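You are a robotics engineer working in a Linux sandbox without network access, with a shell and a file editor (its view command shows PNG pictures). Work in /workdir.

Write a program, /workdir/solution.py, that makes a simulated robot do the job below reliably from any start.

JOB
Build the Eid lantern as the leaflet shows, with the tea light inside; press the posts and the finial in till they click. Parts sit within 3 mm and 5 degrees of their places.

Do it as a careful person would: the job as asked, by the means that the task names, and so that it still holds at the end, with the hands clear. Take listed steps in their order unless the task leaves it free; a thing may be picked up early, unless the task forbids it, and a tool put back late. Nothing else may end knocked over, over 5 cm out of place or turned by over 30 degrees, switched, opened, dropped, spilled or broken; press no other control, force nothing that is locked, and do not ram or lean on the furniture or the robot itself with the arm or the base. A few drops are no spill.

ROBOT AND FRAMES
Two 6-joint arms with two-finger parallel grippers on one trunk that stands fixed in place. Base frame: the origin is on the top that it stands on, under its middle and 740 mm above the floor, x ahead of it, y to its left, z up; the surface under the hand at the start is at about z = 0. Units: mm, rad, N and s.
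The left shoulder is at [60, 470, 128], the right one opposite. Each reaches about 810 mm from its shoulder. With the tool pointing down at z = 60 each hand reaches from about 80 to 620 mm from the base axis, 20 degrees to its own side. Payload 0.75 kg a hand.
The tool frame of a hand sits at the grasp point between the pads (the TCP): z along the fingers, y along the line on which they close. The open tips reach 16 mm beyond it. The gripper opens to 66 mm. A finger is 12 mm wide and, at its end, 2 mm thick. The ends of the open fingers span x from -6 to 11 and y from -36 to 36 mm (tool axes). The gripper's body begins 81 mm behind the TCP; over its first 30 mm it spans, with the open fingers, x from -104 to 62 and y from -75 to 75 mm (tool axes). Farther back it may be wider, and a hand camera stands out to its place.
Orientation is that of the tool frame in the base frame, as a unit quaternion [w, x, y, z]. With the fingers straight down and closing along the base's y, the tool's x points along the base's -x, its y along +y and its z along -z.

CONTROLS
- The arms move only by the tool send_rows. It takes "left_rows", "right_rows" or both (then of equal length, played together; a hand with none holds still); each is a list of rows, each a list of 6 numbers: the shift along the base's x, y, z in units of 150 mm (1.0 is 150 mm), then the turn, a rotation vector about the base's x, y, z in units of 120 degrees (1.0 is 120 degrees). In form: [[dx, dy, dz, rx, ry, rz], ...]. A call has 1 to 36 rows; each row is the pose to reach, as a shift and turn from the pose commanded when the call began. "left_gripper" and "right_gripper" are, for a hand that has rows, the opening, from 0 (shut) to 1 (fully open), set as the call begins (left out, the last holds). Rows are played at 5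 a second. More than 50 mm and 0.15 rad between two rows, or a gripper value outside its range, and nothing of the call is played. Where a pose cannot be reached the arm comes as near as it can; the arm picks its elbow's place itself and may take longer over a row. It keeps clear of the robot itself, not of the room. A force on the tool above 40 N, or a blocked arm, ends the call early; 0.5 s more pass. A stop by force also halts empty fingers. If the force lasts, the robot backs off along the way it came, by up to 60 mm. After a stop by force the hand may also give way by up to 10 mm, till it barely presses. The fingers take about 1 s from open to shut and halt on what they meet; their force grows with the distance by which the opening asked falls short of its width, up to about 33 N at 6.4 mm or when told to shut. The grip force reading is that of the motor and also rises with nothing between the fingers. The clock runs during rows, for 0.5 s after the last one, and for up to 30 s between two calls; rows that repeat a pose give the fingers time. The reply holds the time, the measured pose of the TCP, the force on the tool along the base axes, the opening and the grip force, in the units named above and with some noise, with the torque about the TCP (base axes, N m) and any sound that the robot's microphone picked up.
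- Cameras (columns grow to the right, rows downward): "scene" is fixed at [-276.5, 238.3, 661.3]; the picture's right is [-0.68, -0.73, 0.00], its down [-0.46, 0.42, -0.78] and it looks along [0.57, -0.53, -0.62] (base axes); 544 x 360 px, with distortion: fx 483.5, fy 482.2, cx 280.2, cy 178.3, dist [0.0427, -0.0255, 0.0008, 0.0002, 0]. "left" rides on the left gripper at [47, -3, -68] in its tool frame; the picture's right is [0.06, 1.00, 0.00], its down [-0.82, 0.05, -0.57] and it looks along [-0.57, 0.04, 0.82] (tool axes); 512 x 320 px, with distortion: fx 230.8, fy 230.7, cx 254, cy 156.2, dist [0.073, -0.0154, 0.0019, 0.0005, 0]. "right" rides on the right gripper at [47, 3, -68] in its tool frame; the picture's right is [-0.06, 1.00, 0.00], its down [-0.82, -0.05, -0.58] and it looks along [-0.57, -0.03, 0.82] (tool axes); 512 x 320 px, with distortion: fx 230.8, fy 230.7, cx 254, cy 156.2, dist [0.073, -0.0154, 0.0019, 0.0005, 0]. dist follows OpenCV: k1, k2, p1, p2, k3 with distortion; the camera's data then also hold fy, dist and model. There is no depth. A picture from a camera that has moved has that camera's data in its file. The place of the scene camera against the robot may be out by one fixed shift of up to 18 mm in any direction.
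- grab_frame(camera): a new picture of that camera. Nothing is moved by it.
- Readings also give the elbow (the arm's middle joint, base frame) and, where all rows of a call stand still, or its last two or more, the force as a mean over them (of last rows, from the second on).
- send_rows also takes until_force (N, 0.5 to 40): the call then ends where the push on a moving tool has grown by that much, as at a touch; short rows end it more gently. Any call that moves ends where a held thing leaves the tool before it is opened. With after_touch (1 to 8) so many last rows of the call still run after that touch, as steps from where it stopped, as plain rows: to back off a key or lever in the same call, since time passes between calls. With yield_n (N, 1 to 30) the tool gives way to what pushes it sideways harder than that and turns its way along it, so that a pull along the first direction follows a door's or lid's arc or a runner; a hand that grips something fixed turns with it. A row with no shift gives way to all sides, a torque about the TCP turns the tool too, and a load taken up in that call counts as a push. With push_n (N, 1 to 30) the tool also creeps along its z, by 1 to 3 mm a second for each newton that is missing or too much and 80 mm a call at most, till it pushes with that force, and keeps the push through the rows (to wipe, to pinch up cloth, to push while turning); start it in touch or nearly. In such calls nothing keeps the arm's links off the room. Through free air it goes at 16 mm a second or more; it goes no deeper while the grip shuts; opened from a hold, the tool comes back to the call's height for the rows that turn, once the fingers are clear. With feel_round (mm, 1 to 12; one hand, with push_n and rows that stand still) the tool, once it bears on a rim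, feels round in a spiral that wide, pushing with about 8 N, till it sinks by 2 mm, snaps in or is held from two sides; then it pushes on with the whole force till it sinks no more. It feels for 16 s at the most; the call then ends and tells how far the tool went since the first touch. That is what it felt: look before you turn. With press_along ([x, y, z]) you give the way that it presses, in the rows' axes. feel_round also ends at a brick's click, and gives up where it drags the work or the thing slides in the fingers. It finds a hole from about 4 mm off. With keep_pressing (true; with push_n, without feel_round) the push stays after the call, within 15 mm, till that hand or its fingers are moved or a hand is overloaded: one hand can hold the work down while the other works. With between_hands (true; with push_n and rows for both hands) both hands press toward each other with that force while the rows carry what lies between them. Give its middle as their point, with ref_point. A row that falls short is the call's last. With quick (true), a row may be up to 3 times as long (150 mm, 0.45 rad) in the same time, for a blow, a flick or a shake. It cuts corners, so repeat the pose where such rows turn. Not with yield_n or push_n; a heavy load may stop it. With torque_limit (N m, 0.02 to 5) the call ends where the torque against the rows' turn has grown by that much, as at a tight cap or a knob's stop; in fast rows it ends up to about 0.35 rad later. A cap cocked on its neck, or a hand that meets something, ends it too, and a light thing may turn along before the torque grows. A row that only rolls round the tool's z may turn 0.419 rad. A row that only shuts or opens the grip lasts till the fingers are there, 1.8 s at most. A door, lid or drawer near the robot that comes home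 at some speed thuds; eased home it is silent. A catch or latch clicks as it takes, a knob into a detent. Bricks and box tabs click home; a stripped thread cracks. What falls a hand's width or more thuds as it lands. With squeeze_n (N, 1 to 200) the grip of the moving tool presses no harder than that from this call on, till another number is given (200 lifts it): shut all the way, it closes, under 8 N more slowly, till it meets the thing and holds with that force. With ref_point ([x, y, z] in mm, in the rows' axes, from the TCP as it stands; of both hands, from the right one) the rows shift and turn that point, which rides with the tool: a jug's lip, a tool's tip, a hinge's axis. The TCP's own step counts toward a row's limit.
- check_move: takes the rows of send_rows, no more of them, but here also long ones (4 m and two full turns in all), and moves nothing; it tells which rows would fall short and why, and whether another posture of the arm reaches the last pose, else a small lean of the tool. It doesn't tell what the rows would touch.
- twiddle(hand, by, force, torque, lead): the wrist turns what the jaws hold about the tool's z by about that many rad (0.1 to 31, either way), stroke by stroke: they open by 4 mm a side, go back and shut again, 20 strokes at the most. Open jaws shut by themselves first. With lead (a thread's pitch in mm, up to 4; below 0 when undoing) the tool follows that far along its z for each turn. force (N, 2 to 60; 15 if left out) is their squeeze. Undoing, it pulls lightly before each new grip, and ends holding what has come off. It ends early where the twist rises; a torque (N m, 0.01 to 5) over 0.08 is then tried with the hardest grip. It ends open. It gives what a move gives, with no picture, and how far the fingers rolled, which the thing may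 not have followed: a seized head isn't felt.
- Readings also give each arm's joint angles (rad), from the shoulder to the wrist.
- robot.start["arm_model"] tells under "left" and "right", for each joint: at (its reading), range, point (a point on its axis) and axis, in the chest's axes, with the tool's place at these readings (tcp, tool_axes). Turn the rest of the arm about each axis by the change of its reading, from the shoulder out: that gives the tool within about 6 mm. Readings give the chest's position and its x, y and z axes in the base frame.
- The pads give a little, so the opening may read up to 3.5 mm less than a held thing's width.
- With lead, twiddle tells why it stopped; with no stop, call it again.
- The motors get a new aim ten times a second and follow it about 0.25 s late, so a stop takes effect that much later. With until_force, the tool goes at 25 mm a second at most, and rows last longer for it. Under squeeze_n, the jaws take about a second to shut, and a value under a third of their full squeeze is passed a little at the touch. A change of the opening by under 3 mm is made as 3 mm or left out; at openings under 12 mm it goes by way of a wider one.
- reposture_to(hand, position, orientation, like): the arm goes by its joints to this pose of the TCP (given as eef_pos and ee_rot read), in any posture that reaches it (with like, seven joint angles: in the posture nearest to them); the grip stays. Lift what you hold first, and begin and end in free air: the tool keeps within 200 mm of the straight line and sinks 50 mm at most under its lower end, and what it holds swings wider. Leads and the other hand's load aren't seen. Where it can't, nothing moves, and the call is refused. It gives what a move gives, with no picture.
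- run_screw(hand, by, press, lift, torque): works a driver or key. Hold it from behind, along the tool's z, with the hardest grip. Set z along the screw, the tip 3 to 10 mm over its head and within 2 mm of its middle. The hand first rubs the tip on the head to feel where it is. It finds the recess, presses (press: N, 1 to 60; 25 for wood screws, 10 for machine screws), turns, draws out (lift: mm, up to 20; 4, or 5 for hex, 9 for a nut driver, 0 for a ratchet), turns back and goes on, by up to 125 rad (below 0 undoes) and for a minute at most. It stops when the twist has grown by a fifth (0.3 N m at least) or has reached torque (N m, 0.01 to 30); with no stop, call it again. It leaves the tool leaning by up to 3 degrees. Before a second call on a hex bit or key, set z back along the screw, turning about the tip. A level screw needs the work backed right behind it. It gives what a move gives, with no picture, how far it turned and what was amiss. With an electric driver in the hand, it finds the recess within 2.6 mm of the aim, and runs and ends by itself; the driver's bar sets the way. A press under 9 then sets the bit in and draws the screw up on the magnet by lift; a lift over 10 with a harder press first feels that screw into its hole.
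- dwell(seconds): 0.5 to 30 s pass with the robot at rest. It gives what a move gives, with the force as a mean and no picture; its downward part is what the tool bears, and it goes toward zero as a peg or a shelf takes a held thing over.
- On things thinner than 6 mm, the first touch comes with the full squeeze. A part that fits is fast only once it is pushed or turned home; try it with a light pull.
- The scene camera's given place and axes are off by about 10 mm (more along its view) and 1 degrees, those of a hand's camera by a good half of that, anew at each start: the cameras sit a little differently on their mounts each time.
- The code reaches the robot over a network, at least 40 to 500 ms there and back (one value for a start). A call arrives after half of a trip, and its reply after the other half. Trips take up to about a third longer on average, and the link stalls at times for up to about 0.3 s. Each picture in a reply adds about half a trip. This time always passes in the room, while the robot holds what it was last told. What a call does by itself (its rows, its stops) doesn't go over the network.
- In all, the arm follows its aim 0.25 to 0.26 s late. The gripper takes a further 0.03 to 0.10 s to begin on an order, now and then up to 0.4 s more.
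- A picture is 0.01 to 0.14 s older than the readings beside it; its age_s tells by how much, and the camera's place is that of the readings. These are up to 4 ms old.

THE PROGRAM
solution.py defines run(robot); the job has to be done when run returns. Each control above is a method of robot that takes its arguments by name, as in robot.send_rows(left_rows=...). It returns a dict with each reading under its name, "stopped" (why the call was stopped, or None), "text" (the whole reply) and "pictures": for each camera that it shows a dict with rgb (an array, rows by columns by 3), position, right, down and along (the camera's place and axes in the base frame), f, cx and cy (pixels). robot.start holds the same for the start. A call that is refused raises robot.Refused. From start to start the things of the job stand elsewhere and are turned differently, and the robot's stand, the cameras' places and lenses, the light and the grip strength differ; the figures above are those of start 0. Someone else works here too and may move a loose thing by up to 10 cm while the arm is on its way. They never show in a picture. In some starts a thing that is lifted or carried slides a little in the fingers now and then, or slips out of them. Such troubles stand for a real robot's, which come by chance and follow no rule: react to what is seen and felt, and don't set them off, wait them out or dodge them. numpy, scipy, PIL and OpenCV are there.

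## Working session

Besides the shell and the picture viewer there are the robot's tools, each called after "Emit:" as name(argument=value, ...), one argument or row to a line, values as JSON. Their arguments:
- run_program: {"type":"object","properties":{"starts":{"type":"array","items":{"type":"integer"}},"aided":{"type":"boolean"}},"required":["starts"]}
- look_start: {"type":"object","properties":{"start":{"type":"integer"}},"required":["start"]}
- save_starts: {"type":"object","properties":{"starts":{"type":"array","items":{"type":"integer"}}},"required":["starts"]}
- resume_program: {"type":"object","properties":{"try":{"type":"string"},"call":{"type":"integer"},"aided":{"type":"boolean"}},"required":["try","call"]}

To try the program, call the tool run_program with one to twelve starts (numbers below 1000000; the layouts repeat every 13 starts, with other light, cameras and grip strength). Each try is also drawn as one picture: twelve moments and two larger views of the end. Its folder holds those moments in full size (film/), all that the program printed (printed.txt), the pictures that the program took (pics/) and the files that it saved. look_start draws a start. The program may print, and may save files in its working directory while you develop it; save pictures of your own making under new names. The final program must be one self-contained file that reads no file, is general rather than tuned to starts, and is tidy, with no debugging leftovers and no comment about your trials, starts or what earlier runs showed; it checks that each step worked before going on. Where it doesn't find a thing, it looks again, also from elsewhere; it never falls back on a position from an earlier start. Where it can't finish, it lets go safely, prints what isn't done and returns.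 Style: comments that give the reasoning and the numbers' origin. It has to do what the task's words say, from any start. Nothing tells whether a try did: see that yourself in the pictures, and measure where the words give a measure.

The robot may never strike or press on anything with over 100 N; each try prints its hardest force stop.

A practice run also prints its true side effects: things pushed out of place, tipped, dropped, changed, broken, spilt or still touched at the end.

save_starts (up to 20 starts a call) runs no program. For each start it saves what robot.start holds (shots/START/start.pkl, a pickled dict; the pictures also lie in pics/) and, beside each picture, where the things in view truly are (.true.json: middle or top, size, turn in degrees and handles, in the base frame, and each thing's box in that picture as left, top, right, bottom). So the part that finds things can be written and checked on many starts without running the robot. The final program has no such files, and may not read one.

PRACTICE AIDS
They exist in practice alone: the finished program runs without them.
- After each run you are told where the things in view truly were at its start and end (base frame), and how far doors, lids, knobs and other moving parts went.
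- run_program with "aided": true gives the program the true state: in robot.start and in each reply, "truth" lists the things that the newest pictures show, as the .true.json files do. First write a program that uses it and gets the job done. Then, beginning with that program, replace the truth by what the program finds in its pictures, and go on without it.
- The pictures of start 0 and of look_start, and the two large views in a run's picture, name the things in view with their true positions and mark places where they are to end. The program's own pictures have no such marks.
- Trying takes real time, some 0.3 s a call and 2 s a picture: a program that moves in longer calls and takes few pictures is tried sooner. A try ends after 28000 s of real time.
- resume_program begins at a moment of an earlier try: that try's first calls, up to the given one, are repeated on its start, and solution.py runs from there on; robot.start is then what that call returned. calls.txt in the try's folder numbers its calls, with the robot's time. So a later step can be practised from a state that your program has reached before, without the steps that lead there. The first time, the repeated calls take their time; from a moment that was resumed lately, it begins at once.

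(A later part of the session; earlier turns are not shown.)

```bash
cd /workdir && cat src/e_world.py src/f_eyes.py
```

```text
# ---------------------------------------------------------------- where things are

class Thing:
    """A shape with its pose on what carries it: the table (None), another thing, or the arm."""

    def __init__(self, name, shape, slot):
        self.name, self.shape, self.slot = name, shape, slot
        self.pose, self.on = None, None

    def root(self):
        return self.on.root() if isinstance(self.on, Thing) else self


class World:
    """The things' poses and the arm's errors, with one covariance for all (an extended Kalman filter).

    Every picture so improves both, and most of all the place of a held part against its target."""

    def __init__(self, arm):
        self.arm, self.things = arm, []
        self.cov = np.diag(arm.ERROR_SPREAD ** 2)
        self.last_q = arm.q

    def add(self, name, shape):
        thing = Thing(name, shape, len(self.cov) + np.arange(6))
        self.cov = np.pad(self.cov, (0, 6))
        self.things.append(thing)
        return thing

    def put(self, thing, T, spread, on=None):
        """Start afresh with a thing."""
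        thing.pose, thing.on = T, on
        self.cov[thing.slot] = 0
        self.cov[:, thing.slot] = 0
        self.doubt(thing, spread)

    def doubt(self, thing, spread):
        """Let a thing have shifted and turned by so much: a held one in the tool's frame, any other in its own."""
        effect = np.eye(6)
        if thing.on is self.arm:
            effect[:3, 3:] = np.cross(np.eye(3), thing.pose[:3, 3]).T
        else:
            effect[:3, :3] = effect[3:, 3:] = thing.pose[:3, :3]
        self.cov[np.ix_(thing.slot, thing.slot)] += effect * np.square(spread) @ effect.T

    def where(self, thing):
        carrier = np.eye(4) if thing.on is None else self.arm.tool() if thing.on is self.arm else self.where(thing.on)
        return carrier @ thing.pose

    def known(self, thing):
        return thing.pose is not None and (thing.on in (None, self.arm) or self.known(thing.on))

    def fit(self, picture, wanted, reach=20.0):
        """Fit the wanted things to a picture, changing nothing yet."""
        arm = self.arm
        free = list(dict.fromkeys(list(wanted) + [t.root() for t in wanted]))
        shown = list(wanted) + [t for t in self.things if self.known(t) and t not in wanted]
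        slots = np.concatenate([np.arange(len(arm.errors))] + [t.slot for t in free])
        part = {t: slice(len(arm.errors) + 6 * k, len(arm.errors) + 6 * k + 6) for k, t in enumerate(free)}
        fingers = fingers_in(picture, arm.mount, picture.opening)

        def scene(x):
            to_camera = {arm: inv(arm.mount), None: inv(arm.camera(picture, arm.errors + x[:len(arm.errors)]))}

            def place(t):
                if t not in to_camera:
                    to_camera[t] = place(t.on) @ (moved(t.pose, x[part[t]]) if t in part else t.pose)
                return to_camera[t]
            return [(picture, t.shape, place(t), t in wanted) for t in shown] + fingers

        # What the error model leaves out grows with the way that the joints have come since the last fit.
        cov = self.cov.copy()
        way = np.linalg.norm(picture.q - self.last_q)
        seat = np.arange(len(arm.errors) - 6, len(arm.errors))
        cov[seat, seat] += np.repeat([0.4, 0.08 * DEG], 3) ** 2 * min(way + 0.02, 1.5)
        fit = Fit(scene, cov[np.ix_(slots, slots)], reach=reach)
        fit.picture, fit.slots, fit.before = picture, slots, cov
        fit.shares = {t: fit.found[i] for i, t in enumerate(wanted)}
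        fit.counts = {t: fit.count[i] for i, t in enumerate(wanted)}
        fit.shows = lambda t: fit.counts[t] >= 12 and fit.shares[t] > t.shape.least_share
        return fit

    def keep(self, fit):
        """Take a fit over. What was not in it follows as far as its errors go together with those that were."""
        inner = fit.before[np.ix_(fit.slots, fit.slots)]
        gain = np.linalg.solve(inner, fit.before[fit.slots]).T
        change = gain @ fit.x
        cov = fit.before - gain @ (inner - fit.cov) @ gain.T
        self.cov, self.last_q = (cov + cov.T) / 2, fit.picture.q
        self.arm.errors = self.arm.errors + change[:len(self.arm.errors)]
        for thing in self.things:
            if thing.pose is not None:
                thing.pose = moved(thing.pose, change[thing.slot])


class Plan:
    """The table from above, put together from pictures: colour maps at any height on a 2.5 mm grid."""

    CELL = 2.5

    def __init__(self, arm, pictures, low, high):
        self.low = np.array(low, float)
        self.xy = np.stack(np.meshgrid(*[np.arange(a, b, self.CELL) for a, b in zip(low, high)]), -1)
        self.views, self._maps = [], {}
        for picture in pictures:
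            free = np.ones(picture.rgb.shape[:2], np.float32)
            for _, finger, T, _ in fingers_in(picture, arm.mount, picture.opening):
                for _, corners in finger.solids:
                    ends = apply(T, corners)
                    lines = np.vstack([np.linspace(a, ends, 12).reshape(-1, 3) for a in ends])
                    outline = picture.project(lines[lines[:, 2] > 6]).clip(-2000, 2000)
                    cv2.fillConvexPoly(free, cv2.convexHull(outline.astype(np.int32)), 0)
            self.views.append((picture, inv(arm.camera(picture)), cv2.erode(free, np.ones((7, 7)))))

    def colour(self, colour, z):
        """The mean likeness to a colour at height z, and where any picture shows that level."""
        if (colour, z) not in self._maps:
            total = weight = 0
            for picture, to_camera, free in self.views:
                points = apply(to_camera, np.dstack([self.xy, np.full(self.xy.shape[:2], z)]))
                pixels = picture.project(points)
                # Steep views count most, since tall things hide least in them.
                steep = (inv(to_camera)[2, 3] - z) / np.linalg.norm(points, axis=2)
                shows = picture.sample(pixels, free) * picture.inside(pixels, 1) * (points[..., 2] > 20) * steep ** 6
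                total, weight = total + shows * picture.sample(pixels, picture.map(colour)), weight + shows
            self._maps[colour, z] = (total / np.maximum(weight, 1e-6)).astype(np.float32), weight > 0.01
        return self._maps[colour, z]

    def sweep(self, shape, floor=0.0, allowed=True, most=3):
        """The best places for a shape by its colour patches, as (score up to 1, pose), the best first."""
        reach = max(np.abs(points[:, :2]).max() for _, points, _ in shape.patches) * 1.45
        half = int(reach / self.CELL) + 1
        yaws = np.linspace(0, shape.repeats, int(shape.repeats * min(reach, 130) / 8) + 1, endpoint=False)
        best, best_yaw = np.full(self.xy.shape[:2], -9.0), np.zeros(self.xy.shape[:2])
        for yaw in yaws:
            score = 0
            for colour, points, weight in shape.patches:
                like, seen = self.colour(colour, points[0, 2] + floor)
                cells = np.round(apply(turn(Z * yaw), points)[:, :2] / self.CELL).astype(int) + half
                kernel = np.zeros((2 * half + 1,) * 2, np.float32)
                np.add.at(kernel, (cells[:, 1], cells[:, 0]), weight / len(cells))
                # What no picture shows neither speaks for a place nor against it.
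                score = score + cv2.filter2D(np.where(seen, like, np.float32(0.3)), -1, kernel)
            best_yaw, best = np.where(score > best, yaw, best_yaw), np.maximum(best, score)
        best = np.where(allowed, best / sum(max(weight, 0) for _, _, weight in shape.patches), -9)
        places = []
        for _ in range(most):
            cell = np.unravel_index(best.argmax(), best.shape)
            places.append((best[cell], flat(*self.xy[cell], best_yaw[cell], floor) @ shape.rest))
            best[np.linalg.norm(self.xy - self.xy[cell], axis=2) < 30] = -9
        return places


# ---------------------------------------------------------------- finding things and getting about

def spread(shifts, degrees):
    return np.r_[shifts, np.array(degrees) * DEG]


def raised(T, height):
    return shift(z=height) @ T


class Bench:
    """The right arm at the table: what it knows of the things, how it finds them, and how it gets about."""

    AREA = ((20, -680), (640, 200))
    # (x, y, z, heading, lean): together these show the whole area from above.
    VIEWS = [(300, -400, 280, 0, -20), (150, -220, 280, 0, -20), (270, -220, 280, 0, -20),
             (380, -220, 270, 0, -15), (290, -100, 260, 60, -10)]
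    MORE_VIEWS = [(220, -330, 290, 90, -15), (330, -300, 280, -90, -15), (300, -540, 270, 0, -15),
                  (200, -60, 260, 90, -5), (400, -120, 240, 30, 0)]
    ON_TABLE = spread([15, 15, 0.05], [0.01, 0.01, 6])

    def __init__(self, robot):
        self.robot, self.arm = robot, Arm(robot, "right")
        self.world = world = World(self.arm)
        self.base, self.rack = world.add("base", BASE), world.add("rack", RACK)
        self.posts = [world.add("post", POST) for _ in RACK_POSTS]
        self.panels = [world.add("panel", PANELS["green"]) for _ in RACK_PANELS]
        self.tea_light, self.roof = world.add("tea light", TEA_LIGHT), world.add("roof", ROOF)
        self.finial, self.board = world.add("finial", FINIAL), world.add("board", BOARD)
        # How far off a sweep may leave each of them. The small ones may be on the board or half on it.
        self.sweep_spread = {self.base: self.ON_TABLE, self.rack: self.ON_TABLE, self.board: self.ON_TABLE,
                             self.tea_light: spread([4, 4, 5], [1.5, 1.5, 0.01]),
                             self.roof: spread([5, 5, 5], [5, 5, 5]), self.finial: spread([4, 5, 4], [1, 15, 12])}
        self.leaflet, self.held = np.zeros((0, 3)), None

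    # ---- finding

    def survey(self):
        arm, world = self.arm, self.world
        other = Arm(self.robot, "left")
        other.follow(other.arc_to(other.joints_for(shift(300, 420, 250) @ aimed(0))), 66)
        pictures = []
        for view in self.VIEWS:
            arm.follow(arm.arc_to(arm.joints_for(self.view_pose(*view))), 66, free=bool(pictures))
            if not pictures:
                arm.wake()
            pictures.append(arm.look())
        arm.gains = table_gains([picture.rgb for picture in pictures])
        for picture in pictures:
            picture.rgb *= arm.gains.astype(np.float32)
        arm.mount, share = find_mount(pictures[1:3], arm.nominal_mount)
        if share < 0.5:
            raise Trouble("the hand's camera does not show the fingers")
        # Till the base has taught the arm's errors, pictures do not fit together, so each is swept alone.
        if not any(self.find(self.base, [pictures[k]]) for k in (2, 3, 1, 0, 4)):
            self.search(self.base)
        for picture in sorted(pictures, key=lambda p: np.linalg.norm(p.q - world.last_q))[1:]:
            self.study(picture, self.base)
        self.find_leaflet(pictures)
        for post, T in zip(self.posts, RACK_POSTS):
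            world.put(post, T, spread([0.3, 0.3, 0.1], [0.3, 0.3, 1]), self.rack)
        for panel, T in zip(self.panels, RACK_PANELS):
            world.put(panel, T, spread([0.5, 0.5, 0.1], [2, 0.1, 0.5]), self.rack)
        for thing in (self.rack, self.roof, self.tea_light, self.finial):
            if not self.find(thing, pictures):
                self.search(thing)
        self.find(self.board, pictures)
        self.read_colours(pictures)

    @staticmethod
    def view_pose(x, y, z, heading, lean):
        return shift(x, y, z) @ aimed(heading * DEG, lean * DEG)

    def find_leaflet(self, pictures):
        """The leaflet is the only wide white thing. It leans back by 20 degrees from its foot, 265 mm high."""
        plan = Plan(self.arm, pictures, (380, -620), (720, 200))
        white = cv2.blur((plan.colour("white", 0)[0] > 0.15).astype(np.float32), (20, 20)) > 0.45
        foot = np.array([plan.xy[row, line.argmax()] for row, line in enumerate(white) if line.sum() > 20])
        if len(foot) > 20:
            # Its straight foot is taken from the middle of the rows, where nothing stands before it.
            slope = np.median((foot[20:, 0] - foot[:-20, 0]) / (foot[20:, 1] - foot[:-20, 1]))
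            x = np.median(foot[:, 0] - slope * foot[:, 1])
            ends = foot[np.abs(x + slope * foot[:, 1] - foot[:, 0]) < 20, 1]
            self.leaflet = np.array([(x + slope * y + 0.364 * z, y, z) for z in range(0, 280, 20)
                                     for y in np.arange(ends.min() - 30, ends.max() + 40, 20)]).reshape(-1, 3)

    def read_colours(self, pictures):
        """The two panels whose faces show the most purple against green are the purple ones."""
        face = np.array([(x, 0, z) for x in np.linspace(-33, 33, 12) for z in np.linspace(25, 92, 12)])
        purple = np.zeros(len(self.panels))
        for k, panel in enumerate(self.panels):
            seen = []
            for picture in pictures:
                to_camera = inv(self.arm.camera(picture))
                points = apply(to_camera @ self.world.where(panel), face)
                pixels = picture.project(points)
                shows = picture.inside(pixels) & (points[:, 2] > 20)
                for other in self.panels[:k] + self.panels[k + 1:]:
                    back = inv(to_camera @ self.world.where(other))
                    shows &= ~other.shape.hides(back[:3, 3], apply(back, points), 3)
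                seen.append([picture.sample(pixels[None], picture.map(c))[0] @ shows for c in ("purple", "green")])
            amounts = np.sum(seen, 0)
            purple[k] = (amounts[0] + 1) / (amounts.sum() + 2)
        for rank, k in enumerate(np.argsort(-purple)):
            colour = "purple" if rank < 2 else "green"
            self.panels[k].name, self.panels[k].shape = colour + " panel", PANELS[colour]

    def find(self, thing, pictures):
        """Sweep the pictures for a loose thing's colours, and try the best places by its edges."""
        world = self.world
        thing.pose = None
        plan = Plan(self.arm, pictures, *self.AREA)
        allowed = np.ones(plan.xy.shape[:2], bool)
        if len(self.leaflet):
            foot = self.leaflet[self.leaflet[:, 2] == 0]
            allowed = plan.xy[..., 0] < np.interp(plan.xy[..., 1], foot[:, 1], foot[:, 0], np.inf, np.inf)
        for other in (self.base, self.rack) + (() if thing is self.board else (self.roof, self.tea_light)):
            if other.on is None and world.known(other):
                own = (plan.xy - other.pose[:2, 3]) @ other.pose[:2, :2]
                allowed &= (np.abs(own) > other.shape.corners[:, :2].max(0) + 3).any(2)
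        floor = 0 if self.sweep_spread[thing] is self.ON_TABLE else BOARD_TOP / 2
        for score, T in plan.sweep(thing.shape, floor, allowed):
            if score < 0.1:
                break
            world.put(thing, T, self.sweep_spread[thing])
            fits = [world.fit(picture, self.with_load(thing), 10) for picture in pictures]
            fits = sorted((f for f in fits if f.shows(thing)), key=lambda f: -f.shares[thing] * f.counts[thing])
            if fits:
                world.keep(fits[0])
                for fit in fits[1:3]:
                    self.study(fit.picture, thing)
                return True
        thing.pose = None
        return False

    def search(self, thing):
        """Look for a loose thing from high up: first over where it was, then from all the other views."""
        views = self.VIEWS + self.MORE_VIEWS
        if thing.pose is not None:
            x, y = self.world.where(thing)[:2, 3]
            views = sorted(views, key=lambda v: np.hypot(v[0] + 30 - x, v[1] - y))
        thing.pose, thing.on = None, None
        pictures = []
        for view in views:
            self.travel(self.view_pose(*view), None if self.held else 66)
            pictures.append(self.arm.look())
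            if self.find(thing, pictures[-2:]):
                return
        raise Trouble(f"the {thing.name} is nowhere to be seen")

    def with_load(self, *things):
        """These things with all that stands on them or that they stand on."""
        return [t for t in self.world.things if t.root() in [thing.root() for thing in things]]

    def study(self, picture, *needed):
        """Learn from a picture about the needed things. Returns those of them that it does not show;
        one that is hidden counts as shown by two things that stand on it."""
        wanted = self.with_load(*needed)
        while wanted:
            fit = self.world.fit(picture, wanted)
            wrong = [t for t in wanted if fit.counts[t] >= 12 and not fit.shows(t)]
            if not wrong:
                self.world.keep(fit)
                shown = [t for t in wanted if fit.shows(t)]
                return [t for t in needed if t not in shown and sum(s.on is t for s in shown) < 2]
            wanted.remove(min(wrong, key=fit.shares.get))
        return list(needed)

    # ---- getting about

    def obstacles(self, ignore=()):
        things = [t for t in self.world.things if self.world.known(t) and t is not self.held and t not in ignore]
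        column = np.vstack([circle(65, z) for z in range(0, 200, 20)]) + self.arm.shoulder * (1, 1, 0)
        return np.vstack([self.leaflet, column] + [apply(self.world.where(t), t.shape.cloud()) for t in things])

    def clearance(self, T, obstacles, opening=None, load=True):
        """The room between the table or the obstacles and the hand at T, with its fingers and what it holds."""
        opening = self.arm.opening if opening is None else opening
        parts = [(HAND, np.eye(4))] + [(finger, shift(y=side * opening / 2)) for side, finger in FINGERS]
        if self.held and load:
            parts.append((self.held.shape, self.held.pose))
        near = apply(inv(T), obstacles[np.linalg.norm(obstacles - T[:3, 3], axis=1) < 300])
        over_table = apply(T, HAND.corners)[:, 2].min() - BOARD_TOP
        return min([over_table] + [shape.distance(apply(inv(U), near)) for shape, U in parts])

    def reachable(self, T):
        """T, leant away from the shoulder as little as the arm needs, about the foot of what it holds."""
        pivot = (T @ self.held.pose if self.held else T)[:3, 3]
        axis = unit(np.cross(pivot - self.arm.shoulder, Z))
        for lean in np.arange(0, 46, 3) * DEG:
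            leant = shift(*pivot) @ turn(axis * lean) @ shift(*-pivot) @ T
            if self.arm.joints_for(raised(leant, 5)) is not None:
                return leant
        return T

    def route(self, T, level, speed):
        """The joints along a way to T: straight up to a height, over in an arc, and straight down."""
        arm = self.arm
        up, down = (self.reachable(raised(U, level - U[2, 3])) if level > U[2, 3] + 10 else None
                    for U in (arm.tool(), T))
        path = [arm.q] if up is None else arm.line_to(up, speed * 0.7)
        over = None if path is None else arm.joints_for(T if down is None else down, path[-1])
        if over is None:
            return None
        last = [] if down is None else arm.line_to(T, speed * 0.7, over)
        return None if last is None else path[up is None:] + arm.arc_to(over, speed, path[-1]) + last

    def travel(self, T, opening=None):
        """Go to T by the lowest route that passes 15 mm clear of everything, or as clear as its ends are."""
        arm = self.arm
        obstacles, here = self.obstacles(), arm.tool()
        width = max(arm.opening, opening or 0)
        room = min([15] + [self.clearance(U, obstacles, width) - 2.5 for U in (here, T)])
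        for level in np.arange(min(here[2, 3], T[2, 3]), 380, 25):
            path = self.route(T, level, 10)
            if path and all(self.clearance(arm.tool(q), obstacles, width) > room for q in path):
                if not arm.follow(self.route(T, level, 45), opening):
                    raise Trouble(f"the arm was stopped on its way ({arm.stopped})")
                return
        raise Trouble(f"there is no free way to {T[:3, 3].round()}")

    def best(self, poses, opening, ignore=(), more=np.zeros((0, 3))):
        """Which of some tool poses is the most upright and least twisted one that has room and can be
        reached, also from above; None if none can."""
        obstacles, costs = np.vstack([self.obstacles(ignore), more]), {}
        for k, T in enumerate(poses):
            q = self.arm.joints_for(T)
            if q is not None and self.arm.joints_for(raised(T, 25)) is not None:
                costs[k] = 3 * (np.pi - tilt_of(T)) + 0.25 * abs(q[3]) + 0.25 * abs(q[5]) + 2 * (abs(q[4]) < 0.5)
        for k in sorted(costs, key=costs.get):
            if all(self.clearance(raised(poses[k], h), obstacles, opening, False) > 4 for h in (0, 20, 40, 60)):
                return k
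        return None
```

```bash
cd /workdir && cat src/g_job.py
```

```text
# ---------------------------------------------------------------- grips

QUARTERS = np.arange(4) * 90 * DEG
HALVES = QUARTERS[::2]


def pinch(point, heading, lean=0.0):
    """The tool's pose with its fingertips at a point."""
    return shift(*point) @ aimed(heading, lean * DEG) @ shift(*-FINGERTIP)


def post_grips(T):
    return [T @ pinch((0, 0, POST_LENGTH - 21), heading, lean) for heading in QUARTERS for lean in range(0, 17, 4)]


def panel_grips(T):
    """It leans in its slot, and the fingers will set it upright. The camera has to see past its near
    edge; the more the hand must lean for reach, the nearer to that edge it grips."""
    T = flat(*T[:2, 3], yaw_of(T), T[2, 3])
    return [T @ turn(Z * a) @ pinch((max(22 - 0.7 * lean, 8) - PANEL_WIDTH / 2, 0, PANEL_HEIGHT - 14), 0, lean)
            for a in HALVES for lean in range(0, 45, 4)]


def tea_light_grips(T, leans=(0,)):
    """High on its wall, so that the fingers stay clear of the ring, and the hand of the posts."""
    return [pinch(T[:3, 3] + (TEA_LIGHT_HEIGHT - 6) * Z, heading, lean) @ shift(x=1.5)
            for heading in np.arange(0, 360, 15) * DEG for lean in leans]


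def roof_grips(T):
    return [T @ pinch((0, 0, COLLAR_TOP - 15), heading, lean) for heading in QUARTERS for lean in (0, 8, 16)]


def finial_grips(T, leans=(32,), ways=(np.pi,), rolls=(0, 14, -14)):
    """By the barrel, with the tips 4 mm past its axis. It has to be stood up by a quarter turn, so the
    hand leans a third of that toward the peg, and will lean the rest the other way over the roof."""
    along = flat(*apply(T, (0, 0, 9.5))[:2], np.arctan2(T[1, 2], T[0, 2]), apply(T, (0, 0, 9.5))[2])
    return [along @ turn(X * roll * DEG) @ pinch((0, 0, 0), way, lean) @ shift(z=4)
            for way in ways for lean in leans for roll in rolls]


def squared(T, flats):
    """A thing's pose in the tool frame once the pads have shut on it: its axis lies between them,
    and with `flats` a pair of its faces lies against them."""
    axis = T[:3, 2]
    T = shift(*FINGERTIP) @ turn(np.cross(axis, unit(axis * (1, 0, 1)))) @ shift(*-FINGERTIP) @ T
    if flats:
        T = T @ turn(Z * wrap(np.arctan2(T[1, 1], T[1, 0]), 90 * DEG))
    return shift(y=-T[1, 3]) @ T


# ---------------------------------------------------------------- the job

class Job(Bench):
    JOSTLED = spread([1.5, 1.5, 0], [0, 0, 0.8])
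    IN_GRIP = spread([1, 0.5, 1], [1, 1.5, 0.5])
    CREEP = spread([0.3, 0.05, 0.5], [0.05, 0.3, 0.05])
    SLID = spread([3, 0.3, 4], [1, 8, 1])
    FAST = spread([0.1] * 3, [0.1, 0.1, 0.3])
    ROOF_SEAT = shift(z=POST_TOP - EAVE_DEPTH)

    def see(self, *things):
        """Learn from a new picture; whether it shows all these things."""
        picture = self.arm.look()
        if self.held:
            self.world.doubt(self.held, self.CREEP)
        missing = self.study(picture, *things)
        if self.held in missing:
            self.world.doubt(self.held, self.SLID)
            missing = self.study(picture, *things)
        self.missing = missing
        return not missing

    def jostled(self, thing):
        """A thing may have slid a little since it was last seen, and panels may lean the other way."""
        self.world.doubt(thing, self.JOSTLED)
        for panel in self.panels:
            if panel.on is thing is self.rack:
                self.world.doubt(panel, spread([0.3, 0.5, 0], [2, 0, 0.3]))

    def pick(self, thing, grips, width, opening):
        """Take a thing by the best of the tool poses that `grips` gives for its place, and lift it a little."""
        arm, world = self.arm, self.world
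        root = thing.on or thing
        for _ in range(4):
            k = self.best(grips(world.where(thing)), opening, [thing, self.board], self.holder())
            if k is None:
                raise Trouble(f"the hand finds no way to the {thing.name}")

            def above(height):
                return self.reachable(raised(grips(world.where(thing))[k], height))
            self.travel(above(60), opening)
            self.jostled(root)
            if not all(self.see(root) and arm.straight(above(height)) for height in (20, 0)):
                self.search(root)
                continue
            arm.grip(0)
            if width - 4.5 < arm.opening < width + 2:
                world.put(thing, squared(inv(arm.tool()) @ world.where(thing), root is self.rack), self.IN_GRIP, arm)
                self.held = thing
                arm.straight(self.reachable(raised(arm.tool(), 22)), 10, free=False)
                return
            arm.grip(opening)
        raise Trouble(f"the {thing.name} could not be gripped")

    def move_aside(self, thing, any_grips, grips, width, opening):
        """Put a small thing down on the nearest free spot where the hand can take it by `grips`."""
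        arm, world = self.arm, self.world
        here = world.where(thing)[:3, 3]
        self.pick(thing, any_grips, width, opening)
        others = [t for t in world.things if world.known(t) and t.on is None]
        spots = [np.array([x, y, 0.0]) for x in range(120, 460, 30) for y in range(-540, -60, 30)]
        for spot in sorted(spots, key=lambda p: np.linalg.norm(p - here)):
            outward = (spot - arm.shoulder)[:2]
            if not 230 < np.linalg.norm(outward) < 470 or np.linalg.norm(spot - self.base.pose[:3, 3]) < 210:
                continue
            if min(t.shape.distance(apply(inv(t.pose), [spot + 4 * Z])) for t in others) < 50:
                continue
            # Its top is turned toward the shoulder, give or take 60 degrees.
            lies = [flat(*spot[:2], np.arctan2(*-outward[::-1]) + a * DEG) @ thing.shape.rest for a in (0, 30, -30, 60, -60)]
            lies = [T for T in lies if self.best(grips(T), opening, [self.board], self.holder()) is not None]
            k = self.best([T @ inv(thing.pose) for T in lies], opening)
            if k is not None:
                self.travel(raised(lies[k] @ inv(thing.pose), 25))
                self.see(thing)
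                arm.straight(raised(lies[k] @ inv(thing.pose), 8), 10)
                arm.funnel(thing.pose[:3, 3], lies[k][:3, 3] - 3 * Z)
                return self.let_go(lies[k], None, opening, self.sweep_spread[thing])
        raise Trouble(f"there is no free spot for the {thing.name}")

    def holder(self):
        """The part of the board that stands up from it."""
        cloud = apply(self.board.pose, BOARD.cloud()) if self.world.known(self.board) else np.zeros((0, 3))
        return cloud[cloud[:, 2] > BOARD_TOP + 3]

    def let_go(self, place, on, opening, play):
        thing, self.held = self.held, None
        if self.arm.opening < opening - 3:
            self.arm.relax()
            self.arm.grip(opening)
        self.world.put(thing, place, play, on)
        self.arm.straight(self.reachable(raised(self.arm.tool(), 45)))
        self.jostled(self.base)

    def enter(self, on, seat, turns, opening, rim, goal, newtons, looks=((0, 22), (0, 9)), ignore=()):
        """Carry the held part over its seat, look, and lower it to `goal` mm above the seat. It is in once it
        is clearly below `rim`, the height at which a miss leaves it. Returns the turn that was used."""
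        arm, world, part = self.arm, self.world, self.held
        low = part.shape.corners[:, 2].min()

        def place(a, height):
            return world.where(on) @ seat @ flat(0, 0, a, height) @ inv(part.pose)
        for aside in (0, 0, 0.5, -0.5, 0, 1, -1):
            k = self.best([place(a, rim) for a in turns], opening, ignore)
            if k is None:
                raise Trouble(f"the hand finds no way to bring the {part.name} to its place")
            for n, (y, height) in enumerate(looks):
                T = place(turns[k], rim + height) @ shift(abs(y) / 4, y)
                self.travel(T) if n == 0 or y else arm.straight(T, 10)
                if n == 0:
                    self.jostled(self.base)
                if not self.see(on, part):
                    break
            else:
                if y:
                    arm.straight(place(turns[k], rim + 25))
                    arm.straight(place(turns[k], rim + 10), 10)
                tip = apply(part.pose, (0, 0, low))
                for height, give in ((rim + 1.5, 6), (goal, 2.5)):
                    arm.funnel(tip, apply(world.where(on) @ seat, (0, aside, height + low)), 2.5, give)
                if newtons:
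                    arm.push(tip, newtons)
                world.doubt(part, self.IN_GRIP)
                self.jostled(self.base)
                self.see(part) if y else self.see(on, part)
                if (inv(world.where(on) @ seat) @ world.where(part))[2, 3] < rim - min(3.5, 0.5 * (rim - goal)):
                    return turns[k]
                arm.relax(2)
                arm.straight(raised(arm.tool(), 15), 10, free=False)
                continue
            if on in self.missing:
                self.search(self.base)
        raise Trouble(f"the {part.name} does not go into its place")

    def click(self, clicks):
        """Press the held part ever harder till the microphone has heard more than so many clicks, and open
        the hand. The force is taken off slowly, since a jerk can pop the part out again."""
        arm = self.arm
        for _ in range(3):
            for newtons in range(12, 31, 4):
                if arm.clicks <= clicks:
                    arm.push(self.held.pose[:3, 3], newtons)
            arm.relax(10)
            if arm.clicks > clicks and arm.grip(36) and arm.clicks > clicks:
                return True
            arm.grip(0)
        return False

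    def to_come(self, parts):
        """The lantern's parts as obstacles, in places that they have yet to take."""
        return np.vstack([self.holder()] + [apply(self.base.pose @ seat, shape.cloud()) for shape, seat in parts])

    def free_tea_light(self):
        light, posts = self.tea_light, self.to_come([(POST, socket) for socket in SOCKETS])
        if self.best(tea_light_grips(light.pose), 62, [light, self.board] + self.posts, posts) is None:
            self.move_aside(light, lambda T: tea_light_grips(T, (0, 12, -12, 24, -24)), tea_light_grips, 38, 62)

    def free_finial(self):
        finial = self.finial
        lantern = self.to_come([(POST, socket) for socket in SOCKETS] + [(ROOF, self.ROOF_SEAT)])
        gone = [finial, self.board, self.tea_light, self.roof] + self.posts + self.panels
        if self.best(finial_grips(finial.pose), 27, gone, lantern) is None:
            self.move_aside(finial, lambda T: finial_grips(T, range(-30, 31, 15), HALVES, range(-28, 29, 14)),
                            finial_grips, 18, 27)

    def set_post(self, post, socket):
        self.pick(post, post_grips, 16, 36)
        clicks = self.arm.clicks
        self.enter(self.base, socket, QUARTERS, 36, PEG_LENGTH, 5, 8)
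        if not self.click(clicks):
            raise Trouble("the post does not click")
        self.let_go(socket, self.base, 36, self.FAST)

    def set_tea_light(self):
        light, seat = self.tea_light, shift(z=BASE_TOP)
        self.free_tea_light()
        self.pick(light, tea_light_grips, 38, 62)
        # It is round, so it is counted as turned the way that the hand holds it.
        light.pose = light.pose @ turn(Z * -yaw_of(aimed(0) @ light.pose))
        self.enter(self.base, seat, QUARTERS, 44, RING_HEIGHT, 0, 4, ignore=self.posts)
        self.let_go(seat, self.base, 45, spread([1, 1, 2], [3, 3, 0.01]))
        self.see(self.base, light)

    def set_panel(self, panel, side):
        arm, world = self.arm, self.world
        self.pick(panel, panel_grips, 2, 20)
        slot = turn(Z * side) @ shift(y=42, z=BASE_TOP)
        a = self.enter(self.base, slot, HALVES, 2, POST_LENGTH, POST_LENGTH - 8, 0)
        # It goes down till it stands, or till the fingers are about to meet a post.
        posts = np.vstack([apply(world.where(post), POST.cloud()) for post in self.posts])
        seated = world.where(self.base) @ slot @ turn(Z * a)
        lowest = next(h for h in range(0, 99, 2)
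                      if self.clearance(raised(seated @ inv(panel.pose), h), posts, load=False) > 1)
        arm.funnel(panel.pose[:3, 3], apply(seated, (0, 0, lowest + 1)), 15, 6)
        self.let_go(slot, self.base, 16, spread([0.3, 0.3, 3], [0.2, 0.2, 0.2]))
        # Its height shows only from the side.
        self.travel(self.reachable(shift(*world.where(self.base)[:3, :3] @ slot[:3, 1] * -70) @ arm.tool()))
        self.see(self.base, panel)

    def set_roof(self):
        """The roof hides the lantern from the hand's camera, so it is looked at from both sides."""
        roof = self.roof
        self.pick(roof, roof_grips, 28, 50)
        a = self.enter(self.base, self.ROOF_SEAT, QUARTERS, 50, EAVE_DEPTH, 0, 4, ((110, 35), (-110, 35)))
        self.let_go(self.ROOF_SEAT, self.base, 44, spread([1.5, 1.5, 2.5], [2, 2, 1.5]))
        self.travel(self.arm.tool() @ shift(y=125))
        self.see(self.base, roof)

    def set_finial(self, purple):
        finial, roof = self.finial, self.roof
        self.free_finial()
        self.pick(finial, finial_grips, 18, 27)
        self.world.doubt(finial, spread([0, 0, 0], [4, 1, 2]))
        clicks = self.arm.clicks
        seat = turn(Z * (purple + 90 * DEG)) @ shift(z=COLLAR_TOP)
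        self.enter(roof, seat, HALVES, 20, FINIAL_PEG, 3, 5)
        if not self.click(clicks):
            raise Trouble("the finial does not click")
        self.let_go(seat, roof, 36, self.FAST)

    def purple_side(self):
        """The hand will stand the finial up pointing square to the green panels, and its wrist can't
        do that along the line from the shoulder. So the purple panels are to face more nearly that way."""
        x, y, _ = abs(apply(inv(self.base.pose), self.arm.shoulder))
        return 0.0 if y > x else 90 * DEG
```

```bash
cd /workdir && cat devhooks.py x_all.py; ls runs | tail -20
```

```text
# ======== development only
import pickle, os, time, traceback, copy
np.set_printoptions(precision=2, suppress=True, linewidth=200)
class Rec:
    def __init__(s, robot): s.r=robot; s.start=robot.start; s.Refused=robot.Refused; s.n=0; s.last=None; s.truth=robot.start.get('truth'); s.t=0; s.npic=0
    def watch(s):
        seen=s.__dict__.setdefault('seen',{})
        for t in s.truth:
            if any(k in t['name'] for k in ('base','rack','roof','tea','finial','board')):
                c=np.array(t['centre']); old=seen.get(t['name']); J=DEV['job']
                held=J is not None and J.held is not None and J.held.name.split()[0] in t['name']
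                if old is not None and not held and not old[1] and np.linalg.norm(c-old[0])>8: log('!! MOVED',t['name'],old[0],'->',c,'yaw',t['yaw'],'tilt',t['tilt'])
                seen[t['name']]=(c,held)
    def __getattr__(s,name):
        if name.startswith('__'): raise AttributeError(name)
        def call(**kw):
            s.n+=1; r=getattr(s.r,name)(**kw)
            if r.get('truth'):
                s.truth=r['truth']; s.watch()
            if name=='grab_frame': s.npic+=1
            s.t=r.get('t',s.t); s.last=r
            return r
        return call
LOG=open('log.txt','w'); DEV={'verbose':True,'draw':True,'job':None,'point':None}
def log(*a): print(*a,file=LOG,flush=True)
def hook(cls,name):
    def deco(f):
        old=getattr(cls,name)
        setattr(cls,name,lambda s,*a,**k:f(old,s,*a,**k))
    return deco
def rel(J):
    """held thing against the base, else the tool in the world"""
    if J is None: return ''
    if J.held is not None and J.base.pose is not None:
        T=inv(J.base.pose)@J.world.where(J.held); v=six(turn(Z*-(yaw_of(T)-wrap(yaw_of(T),np.pi/2)))@T)
        return 'held %s %s'%(T[:3,3],v[3:]/DEG)
    return 'tool %s'%J.arm.tool()[:3,3].round(1)
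@hook(Arm,'send')
def _(old,s,aims,opening=None,**k):
    import sys
    ok=old(s,aims,opening,**k); r=s.robot.last
    extra=[l for l in r['text'].split('\n') if not l.startswith(('t:','left_','right_','chest','right joints'))]
    f=sys._getframe(2); who=f.f_code.co_name
    if who=='follow': who=f.f_back.f_code.co_name
    if s.side=='right': log('%3d %6.1f %-8s'%(s.robot.n,s.robot.t,who),rel(DEV['job']),'F',s.force.round(1),'o%.1f'%s.opening,s.stopped or '',' '.join(extra)[:200])
    return ok
def overlay(fit,pic,scale=2):
    im=(255*np.clip(pic.rgb/255,0,1)**0.75).astype(np.uint8)[:,:,::-1]
    im=cv2.resize(im,None,fx=scale,fy=scale,interpolation=cv2.INTER_CUBIC)
    for i,m in fit.marks.items():
        if not len(m.points): continue
        T=fit.items[i][2]; g,w=m.choose(T,1.5); uv=pic.project(apply(T,m.points))
        for p,ww in zip(uv,w):
            cv2.circle(im,tuple(int(v) for v in ((p+0.5)*scale-0.5)*16),12,(0,255,0) if ww>0.15 else (0,0,255),-1,cv2.LINE_AA,4)
    return im
def state(J):
    W=J.world; idx=lambda o: None if o is None else 'arm' if o is J.arm else W.things.index(o)
    return copy.deepcopy(dict(arm={k:v for k,v in J.arm.__dict__.items() if k!='robot'},cov=W.cov,last_q=W.last_q,leaflet=J.leaflet,held=idx(J.held),
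        things=[(t.name,t.pose,idx(t.on)) for t in W.things],extra={k:v for k,v in J.__dict__.items() if k in ('purple_way',)}))
def restore(J,st):
    st=copy.deepcopy(st); W=J.world; J.arm.__dict__.update(st['arm']); W.cov,W.last_q,J.leaflet=np.pad(st['cov'],(0,len(W.cov)-len(st['cov']))),st['last_q'],st['leaflet']
    ref=lambda i: None if i is None else J.arm if i=='arm' else W.things[i]
    for t,(name,T,on) in zip(W.things,st['things']):
        t.name,t.pose,t.on=name,T,ref(on)
        if 'panel' in name: t.shape=PANELS[name.split()[0]]
    J.held=ref(st['held']); J.__dict__.update(st['extra'])
def checkpoint(J,tag):
    n=J.robot.n; pickle.dump(state(J),open('cp_%s.pkl'%tag,'wb')); log('== checkpoint',tag,'call',n,'t',J.robot.t)
@hook(World,'fit')
def _(old,s,pic,wanted,*a,**k):
    fit=old(s,pic,wanted,*a,**k); DEV['fit']=fit
    return fit
@hook(Bench,'study')
def _(old,s,pic,*needed):
    n=s.robot.n; before=rel(s); held=None if s.held is None else s.held.pose.copy()
    fresh=s.robot.last is not None and 'pictures' in s.robot.last and not hasattr(pic,'n'); pic.n=n
    if DEV['draw'] and fresh and s.finial.pose is not None:
        p=copy.copy(pic); p._maps={}; p.rgb=pic.rgb.astype(np.float16)
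        pickle.dump((state(s),p.__dict__,[s.world.things.index(t) for t in needed]),open('look_%03d.pkl'%n,'wb'))
    missing=old(s,pic,*needed); fit=DEV['fit']
    if s.finial.pose is not None:
        log('%3d   look'%n,' '.join('%s %.2f/%d'%(t.name[:6],fit.shares[t],fit.counts[t]) for t in fit.shares if fit.counts[t]),'s%.1f'%fit.surprise,
            'MISSING %s'%[t.name for t in missing] if missing else '','' if held is None else 'grip %s'%(gap(held,s.held.pose)*[1,1,1,57.3,57.3,57.3]),'->',rel(s))
        if DEV['draw']: cv2.imwrite('fit_%03d.jpg'%n,overlay(fit,pic))
    return missing
def begin(robot,resume=None):
    J=Job(Rec(robot)); DEV['job']=J
    if resume:
        st=pickle.load(open(resume,'rb')); restore(J,st[0] if isinstance(st,tuple) else st)
    return J
def run(robot):
    J=begin(robot); K=[1,1,1,57.3,57.3,57.3]
    try:
        J.survey(); checkpoint(J,'survey')
        J.free_tea_light(); J.free_finial(); checkpoint(J,'free')
        for post,socket in zip(J.posts,SOCKETS): J.set_post(post,socket)
        checkpoint(J,'posts')
        J.set_tea_light(); log('  seated',six(J.tea_light.pose)*K); checkpoint(J,'tea')
        purple=J.purple_side()
        order=sorted(J.panels,key=lambda p:p.name!='purple panel')
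        for p,side in zip(order,(0,180,90,270)):
            J.set_panel(p,purple+side*DEG); log('  seated',six(inv(turn(Z*(purple+side*DEG))@shift(y=42,z=BASE_TOP))@p.pose)*K)
        checkpoint(J,'panels')
        J.set_roof(); log('  seated',six(inv(J.ROOF_SEAT)@J.roof.pose)*K); checkpoint(J,'roof')
        J.set_finial(purple); log('  seated',six(J.finial.pose)*K)
    except Exception as e:
        log(traceback.format_exc()); print('FAILED',repr(e))
013_start11
013_start12
013_start4
013_start5
013_start6
013_start7
013_start8
013_start9
014_start0
015_start0
016_start0
017_start0
018_start0
019_start0
020_start0
021_start0
022_start0
023_start0
023_start2
024_start0
```

Emit:
run_program(
  starts=[1,2,3,4],
  aided=true,
)

```text
start 1: the program ran to its end; ended at 495 s after 354 calls; force stops 0; side effects: none; picture: runs/025_start1/film.png
truly, at the start (base frame, mm): lantern base middle [344.0, -171.0, 11.0], turned -43.0 degrees; green lantern panel middle [431.0, 12.0, 57.0], turned -87.0 degrees; purple lantern panel middle [397.0, 10.0, 57.0], turned -87.0 degrees; purple lantern panel middle [329.0, 5.0, 57.0], turned -87.0 degrees; green lantern panel middle [363.0, 7.0, 57.0], turned -87.0 degrees; battery tea light middle [475.0, -136.0, 18.0], turned -58.0 degrees; lantern roof middle [409.0, -403.0, 37.0], turned -2.0 degrees; lantern post middle [222.0, 27.0, 65.0], turned -87.0 degrees; lantern post middle [225.0, -29.0, 65.0], turned -87.0 degrees; lantern post middle [277.0, 30.0, 65.0], turned -87.0 degrees; lantern post middle [280.0, -26.0, 65.0], turned -87.0 degrees; crescent finial middle [302.0, -471.0, 17.0], turned 158.0 degrees; lantern parts rack middle [318.0, 5.0, 11.0], turned -87.0 degrees; green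 t-shirt middle [304.0, 208.0, 23.0], its own corners (two of the hem, then the upper outer ends) [[215.0, 188.0, 2.0], [285.0, 129.0, 15.0], [359.0, 120.0, 11.0], [269.0, 309.0, 1.0]], the middle of its top edge [411.0, 175.0, 14.0], 24% lying open; lantern parts board middle [288.0, -455.0, 10.0], turned -88.0 degrees; lantern leaflet middle [618.0, -236.0, 133.0], turned -90.0 degrees
truly, at the end (base frame, mm): lantern base middle [342.0, -180.0, 11.0], turned -45.0 degrees; green lantern panel middle [313.0, -151.0, 67.0], turned -135.0 degrees; purple lantern panel middle [372.0, -151.0, 67.0], turned -45.0 degrees; purple lantern panel middle [313.0, -209.0, 67.0], turned 135.0 degrees; green lantern panel middle [372.0, -210.0, 67.0], turned -135.0 degrees; lantern roof middle [342.0, -181.0, 142.0], turned 45.0 degrees; lantern post middle [283.0, -179.0, 62.0], turned -135.0 degrees; lantern post middle [343.0, -120.0, 62.0], turned -135.0 degrees; crescent finial middle [342.0, -180.0, 186.0], turned -136.0 degrees; lantern parts rack middle [318.0, 5.0, 11.0], turned -87.0 degrees; lantern leaflet middle [618.0, -236.0, 133.0], turned -90.0 degrees; green t-shirt middle [304.0, 208.0, 23.0], its own corners (two of the hem, then the upper outer ends) [[215.0, 188.0, 2.0], [285.0, 129.0, 15.0], [359.0, 120.0, 11.0], [269.0, 309.0, 1.0]], the middle of its top edge [411.0, 175.0, 14.0], 24% lying open; lantern parts board middle [288.0, -455.0, 10.0], turned -88.0 degrees

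start 2: the program ran to its end; ended at 498 s after 348 calls; force stops 0; side effects: lantern roof is still touched; lantern finial is still touched; picture: runs/025_start2/film.png
truly, at the start (base frame, mm): lantern base middle [330.0, -213.0, 11.0], turned 171.0 degrees; green lantern panel middle [420.0, 38.0, 57.0], turned -67.0 degrees; purple lantern panel middle [389.0, 25.0, 57.0], turned -67.0 degrees; purple lantern panel middle [326.0, -2.0, 57.0], turned -67.0 degrees; green lantern panel middle [357.0, 11.0, 57.0], turned -67.0 degrees; battery tea light middle [229.0, -354.0, 26.0], turned -151.0 degrees; lantern roof middle [423.0, -448.0, 39.0], turned 1.0 degrees; lantern post middle [218.0, -18.0, 65.0], turned -67.0 degrees; lantern post middle [240.0, -69.0, 65.0], turned -67.0 degrees; lantern post middle [269.0, 4.0, 65.0], turned -67.0 degrees; lantern post middle [290.0, -48.0, 65.0], turned -67.0 degrees; crescent finial middle [151.0, -272.0, 9.0], turned 148.0 degrees; green t-shirt middle [304.0, 208.0, 23.0], its own corners (two of the hem, then the upper outer ends) [[215.0, 188.0, 2.0], [285.0, 129.0, 15.0], [359.0, 120.0, 11.0], [269.0, 309.0, 1.0]], the middle of its top edge [411.0, 175.0, 14.0], 24% lying open; lantern parts board middle [321.0, -439.0, 10.0], turned -98.0 degrees; lantern leaflet middle [619.0, -220.0, 133.0], turned -90.0 degrees; lantern parts rack middle [316.0, -6.0, 11.0], turned -67.0 degrees
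truly, at the end (base frame, mm): lantern base middle [327.0, -218.0, 11.0], turned 172.0 degrees; green lantern panel middle [286.0, -211.0, 67.0], turned -99.0 degrees; purple lantern panel middle [334.0, -176.0, 67.0], turned 171.0 degrees; lantern roof middle [328.0, -217.0, 142.0], turned 82.0 degrees; lantern post middle [279.0, -253.0, 62.0], turned -9.0 degrees; lantern post middle [375.0, -182.0, 62.0], turned -9.0 degrees; lantern post middle [292.0, -170.0, 62.0], turned -10.0 degrees; crescent finial middle [328.0, -217.0, 187.0], turned 82.0 degrees; lantern parts rack middle [316.0, -7.0, 11.0], turned -67.0 degrees; lantern parts board middle [321.0, -439.0, 10.0], turned -98.0 degrees; lantern leaflet middle [619.0, -220.0, 133.0], turned -90.0 degrees; green t-shirt middle [304.0, 208.0, 23.0], its own corners (two of the hem, then the upper outer ends) [[215.0, 188.0, 2.0], [285.0, 129.0, 15.0], [359.0, 120.0, 11.0], [269.0, 309.0, 1.0]], the middle of its top edge [411.0, 175.0, 14.0], 24% lying open
FAILED Trouble('the finial does not click')

start 3: the program ran to its end; ended at 491 s after 323 calls; force stops 0; side effects: none; picture: runs/025_start3/film.png
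truly, at the start (base frame, mm): lantern base middle [425.0, -204.0, 11.0], turned 83.0 degrees; green lantern panel middle [356.0, 36.0, 57.0], turned -66.0 degrees; purple lantern panel middle [325.0, 22.0, 57.0], turned -66.0 degrees; purple lantern panel middle [263.0, -6.0, 57.0], turned -66.0 degrees; green lantern panel middle [294.0, 8.0, 57.0], turned -66.0 degrees; battery tea light middle [200.0, -520.0, 18.0], turned -153.0 degrees; lantern roof middle [191.0, -316.0, 37.0], turned -117.0 degrees; lantern post middle [155.0, -24.0, 65.0], turned -66.0 degrees; lantern post middle [178.0, -75.0, 65.0], turned -66.0 degrees; lantern post middle [205.0, -1.0, 65.0], turned -66.0 degrees; lantern post middle [228.0, -52.0, 65.0], turned -66.0 degrees; crescent finial middle [311.0, -223.0, 9.0], turned -28.0 degrees; green t-shirt middle [304.0, 208.0, 23.0], its own corners (two of the hem, then the upper outer ends) [[215.0, 188.0, 2.0], [285.0, 129.0, 15.0], [359.0, 120.0, 11.0], [269.0, 309.0, 1.0]], the middle of its top edge [411.0, 175.0, 14.0], 24% lying open; lantern parts board middle [289.0, -397.0, 10.0], turned -93.0 degrees; lantern leaflet middle [619.0, -220.0, 133.0], turned -90.0 degrees; lantern parts rack middle [253.0, -10.0, 11.0], turned -66.0 degrees
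truly, at the end (base frame, mm): lantern base middle [415.0, -202.0, 11.0], turned 84.0 degrees; green lantern panel middle [420.0, -160.0, 67.0], turned 175.0 degrees; purple lantern panel middle [373.0, -198.0, 67.0], turned -95.0 degrees; lantern roof middle [415.0, -202.0, 142.0], turned 175.0 degrees; lantern post middle [369.0, -240.0, 62.0], turned 174.0 degrees; lantern post middle [461.0, -164.0, 62.0], turned 175.0 degrees; lantern post middle [377.0, -156.0, 62.0], turned -6.0 degrees; crescent finial middle [101.0, -190.0, 9.0], turned -11.0 degrees; lantern leaflet middle [619.0, -220.0, 133.0], turned -90.0 degrees; green t-shirt middle [304.0, 208.0, 23.0], its own corners (two of the hem, then the upper outer ends) [[215.0, 188.0, 2.0], [285.0, 129.0, 15.0], [359.0, 120.0, 11.0], [269.0, 309.0, 1.0]], the middle of its top edge [411.0, 175.0, 14.0], 24% lying open; lantern parts board middle [289.0, -397.0, 10.0], turned -93.0 degrees; lantern parts rack middle [254.0, -10.0, 11.0], turned -66.0 degrees
FAILED Trouble('there is no free way to [435. -78. 220.]')

start 4: the program ran to its end; ended at 487 s after 338 calls; force stops 0; side effects: none; picture: runs/025_start4/film.png
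truly, at the start (base frame, mm): lantern base middle [281.0, -191.0, 11.0], turned 177.0 degrees; green lantern panel middle [462.0, -46.0, 57.0], turned -96.0 degrees; purple lantern panel middle [428.0, -43.0, 57.0], turned -96.0 degrees; purple lantern panel middle [360.0, -36.0, 57.0], turned -96.0 degrees; green lantern panel middle [394.0, -40.0, 57.0], turned -96.0 degrees; battery tea light middle [349.0, -537.0, 18.0], turned -109.0 degrees; lantern roof middle [376.0, -325.0, 39.0], turned -88.0 degrees; lantern post middle [258.0, 2.0, 65.0], turned -96.0 degrees; lantern post middle [252.0, -54.0, 65.0], turned -96.0 degrees; lantern post middle [312.0, -4.0, 65.0], turned -96.0 degrees; lantern post middle [307.0, -59.0, 65.0], turned -96.0 degrees; crescent finial middle [203.0, -482.0, 9.0], turned 40.0 degrees; lantern parts rack middle [349.0, -35.0, 11.0], turned -96.0 degrees; green t-shirt middle [304.0, 208.0, 23.0], its own corners (two of the hem, then the upper outer ends) [[215.0, 188.0, 2.0], [285.0, 129.0, 15.0], [359.0, 120.0, 11.0], [269.0, 309.0, 1.0]], the middle of its top edge [411.0, 175.0, 14.0], 24% lying open; lantern parts board middle [325.0, -405.0, 10.0], turned -90.0 degrees; lantern leaflet middle [612.0, -211.0, 133.0], turned -92.0 degrees
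truly, at the end (base frame, mm): lantern base middle [279.0, -195.0, 11.0], turned -180.0 degrees; green lantern panel middle [237.0, -195.0, 67.0], turned -89.0 degrees; purple lantern panel middle [278.0, -153.0, 67.0], turned 180.0 degrees; purple lantern panel middle [279.0, -237.0, 67.0], turned -180.0 degrees; green lantern panel middle [321.0, -195.0, 67.0], turned -89.0 degrees; lantern roof middle [280.0, -196.0, 142.0], turned -90.0 degrees; lantern post middle [321.0, -237.0, 62.0], turned -179.0 degrees; lantern post middle [237.0, -237.0, 62.0], turned -90.0 degrees; lantern post middle [321.0, -153.0, 62.0], turned -90.0 degrees; lantern post middle [237.0, -153.0, 62.0], turned -90.0 degrees; crescent finial middle [280.0, -196.0, 186.0], turned 90.0 degrees; lantern parts rack middle [350.0, -35.0, 11.0], turned -95.0 degrees; lantern parts board middle [326.0, -405.0, 10.0], turned -90.0 degrees; green t-shirt middle [304.0, 208.0, 23.0], its own corners (two of the hem, then the upper outer ends) [[215.0, 188.0, 2.0], [285.0, 129.0, 15.0], [359.0, 120.0, 11.0], [269.0, 309.0, 1.0]], the middle of its top edge [411.0, 175.0, 14.0], 24% lying open; lantern leaflet middle [612.0, -211.0, 133.0], turned -92.0 degrees
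```

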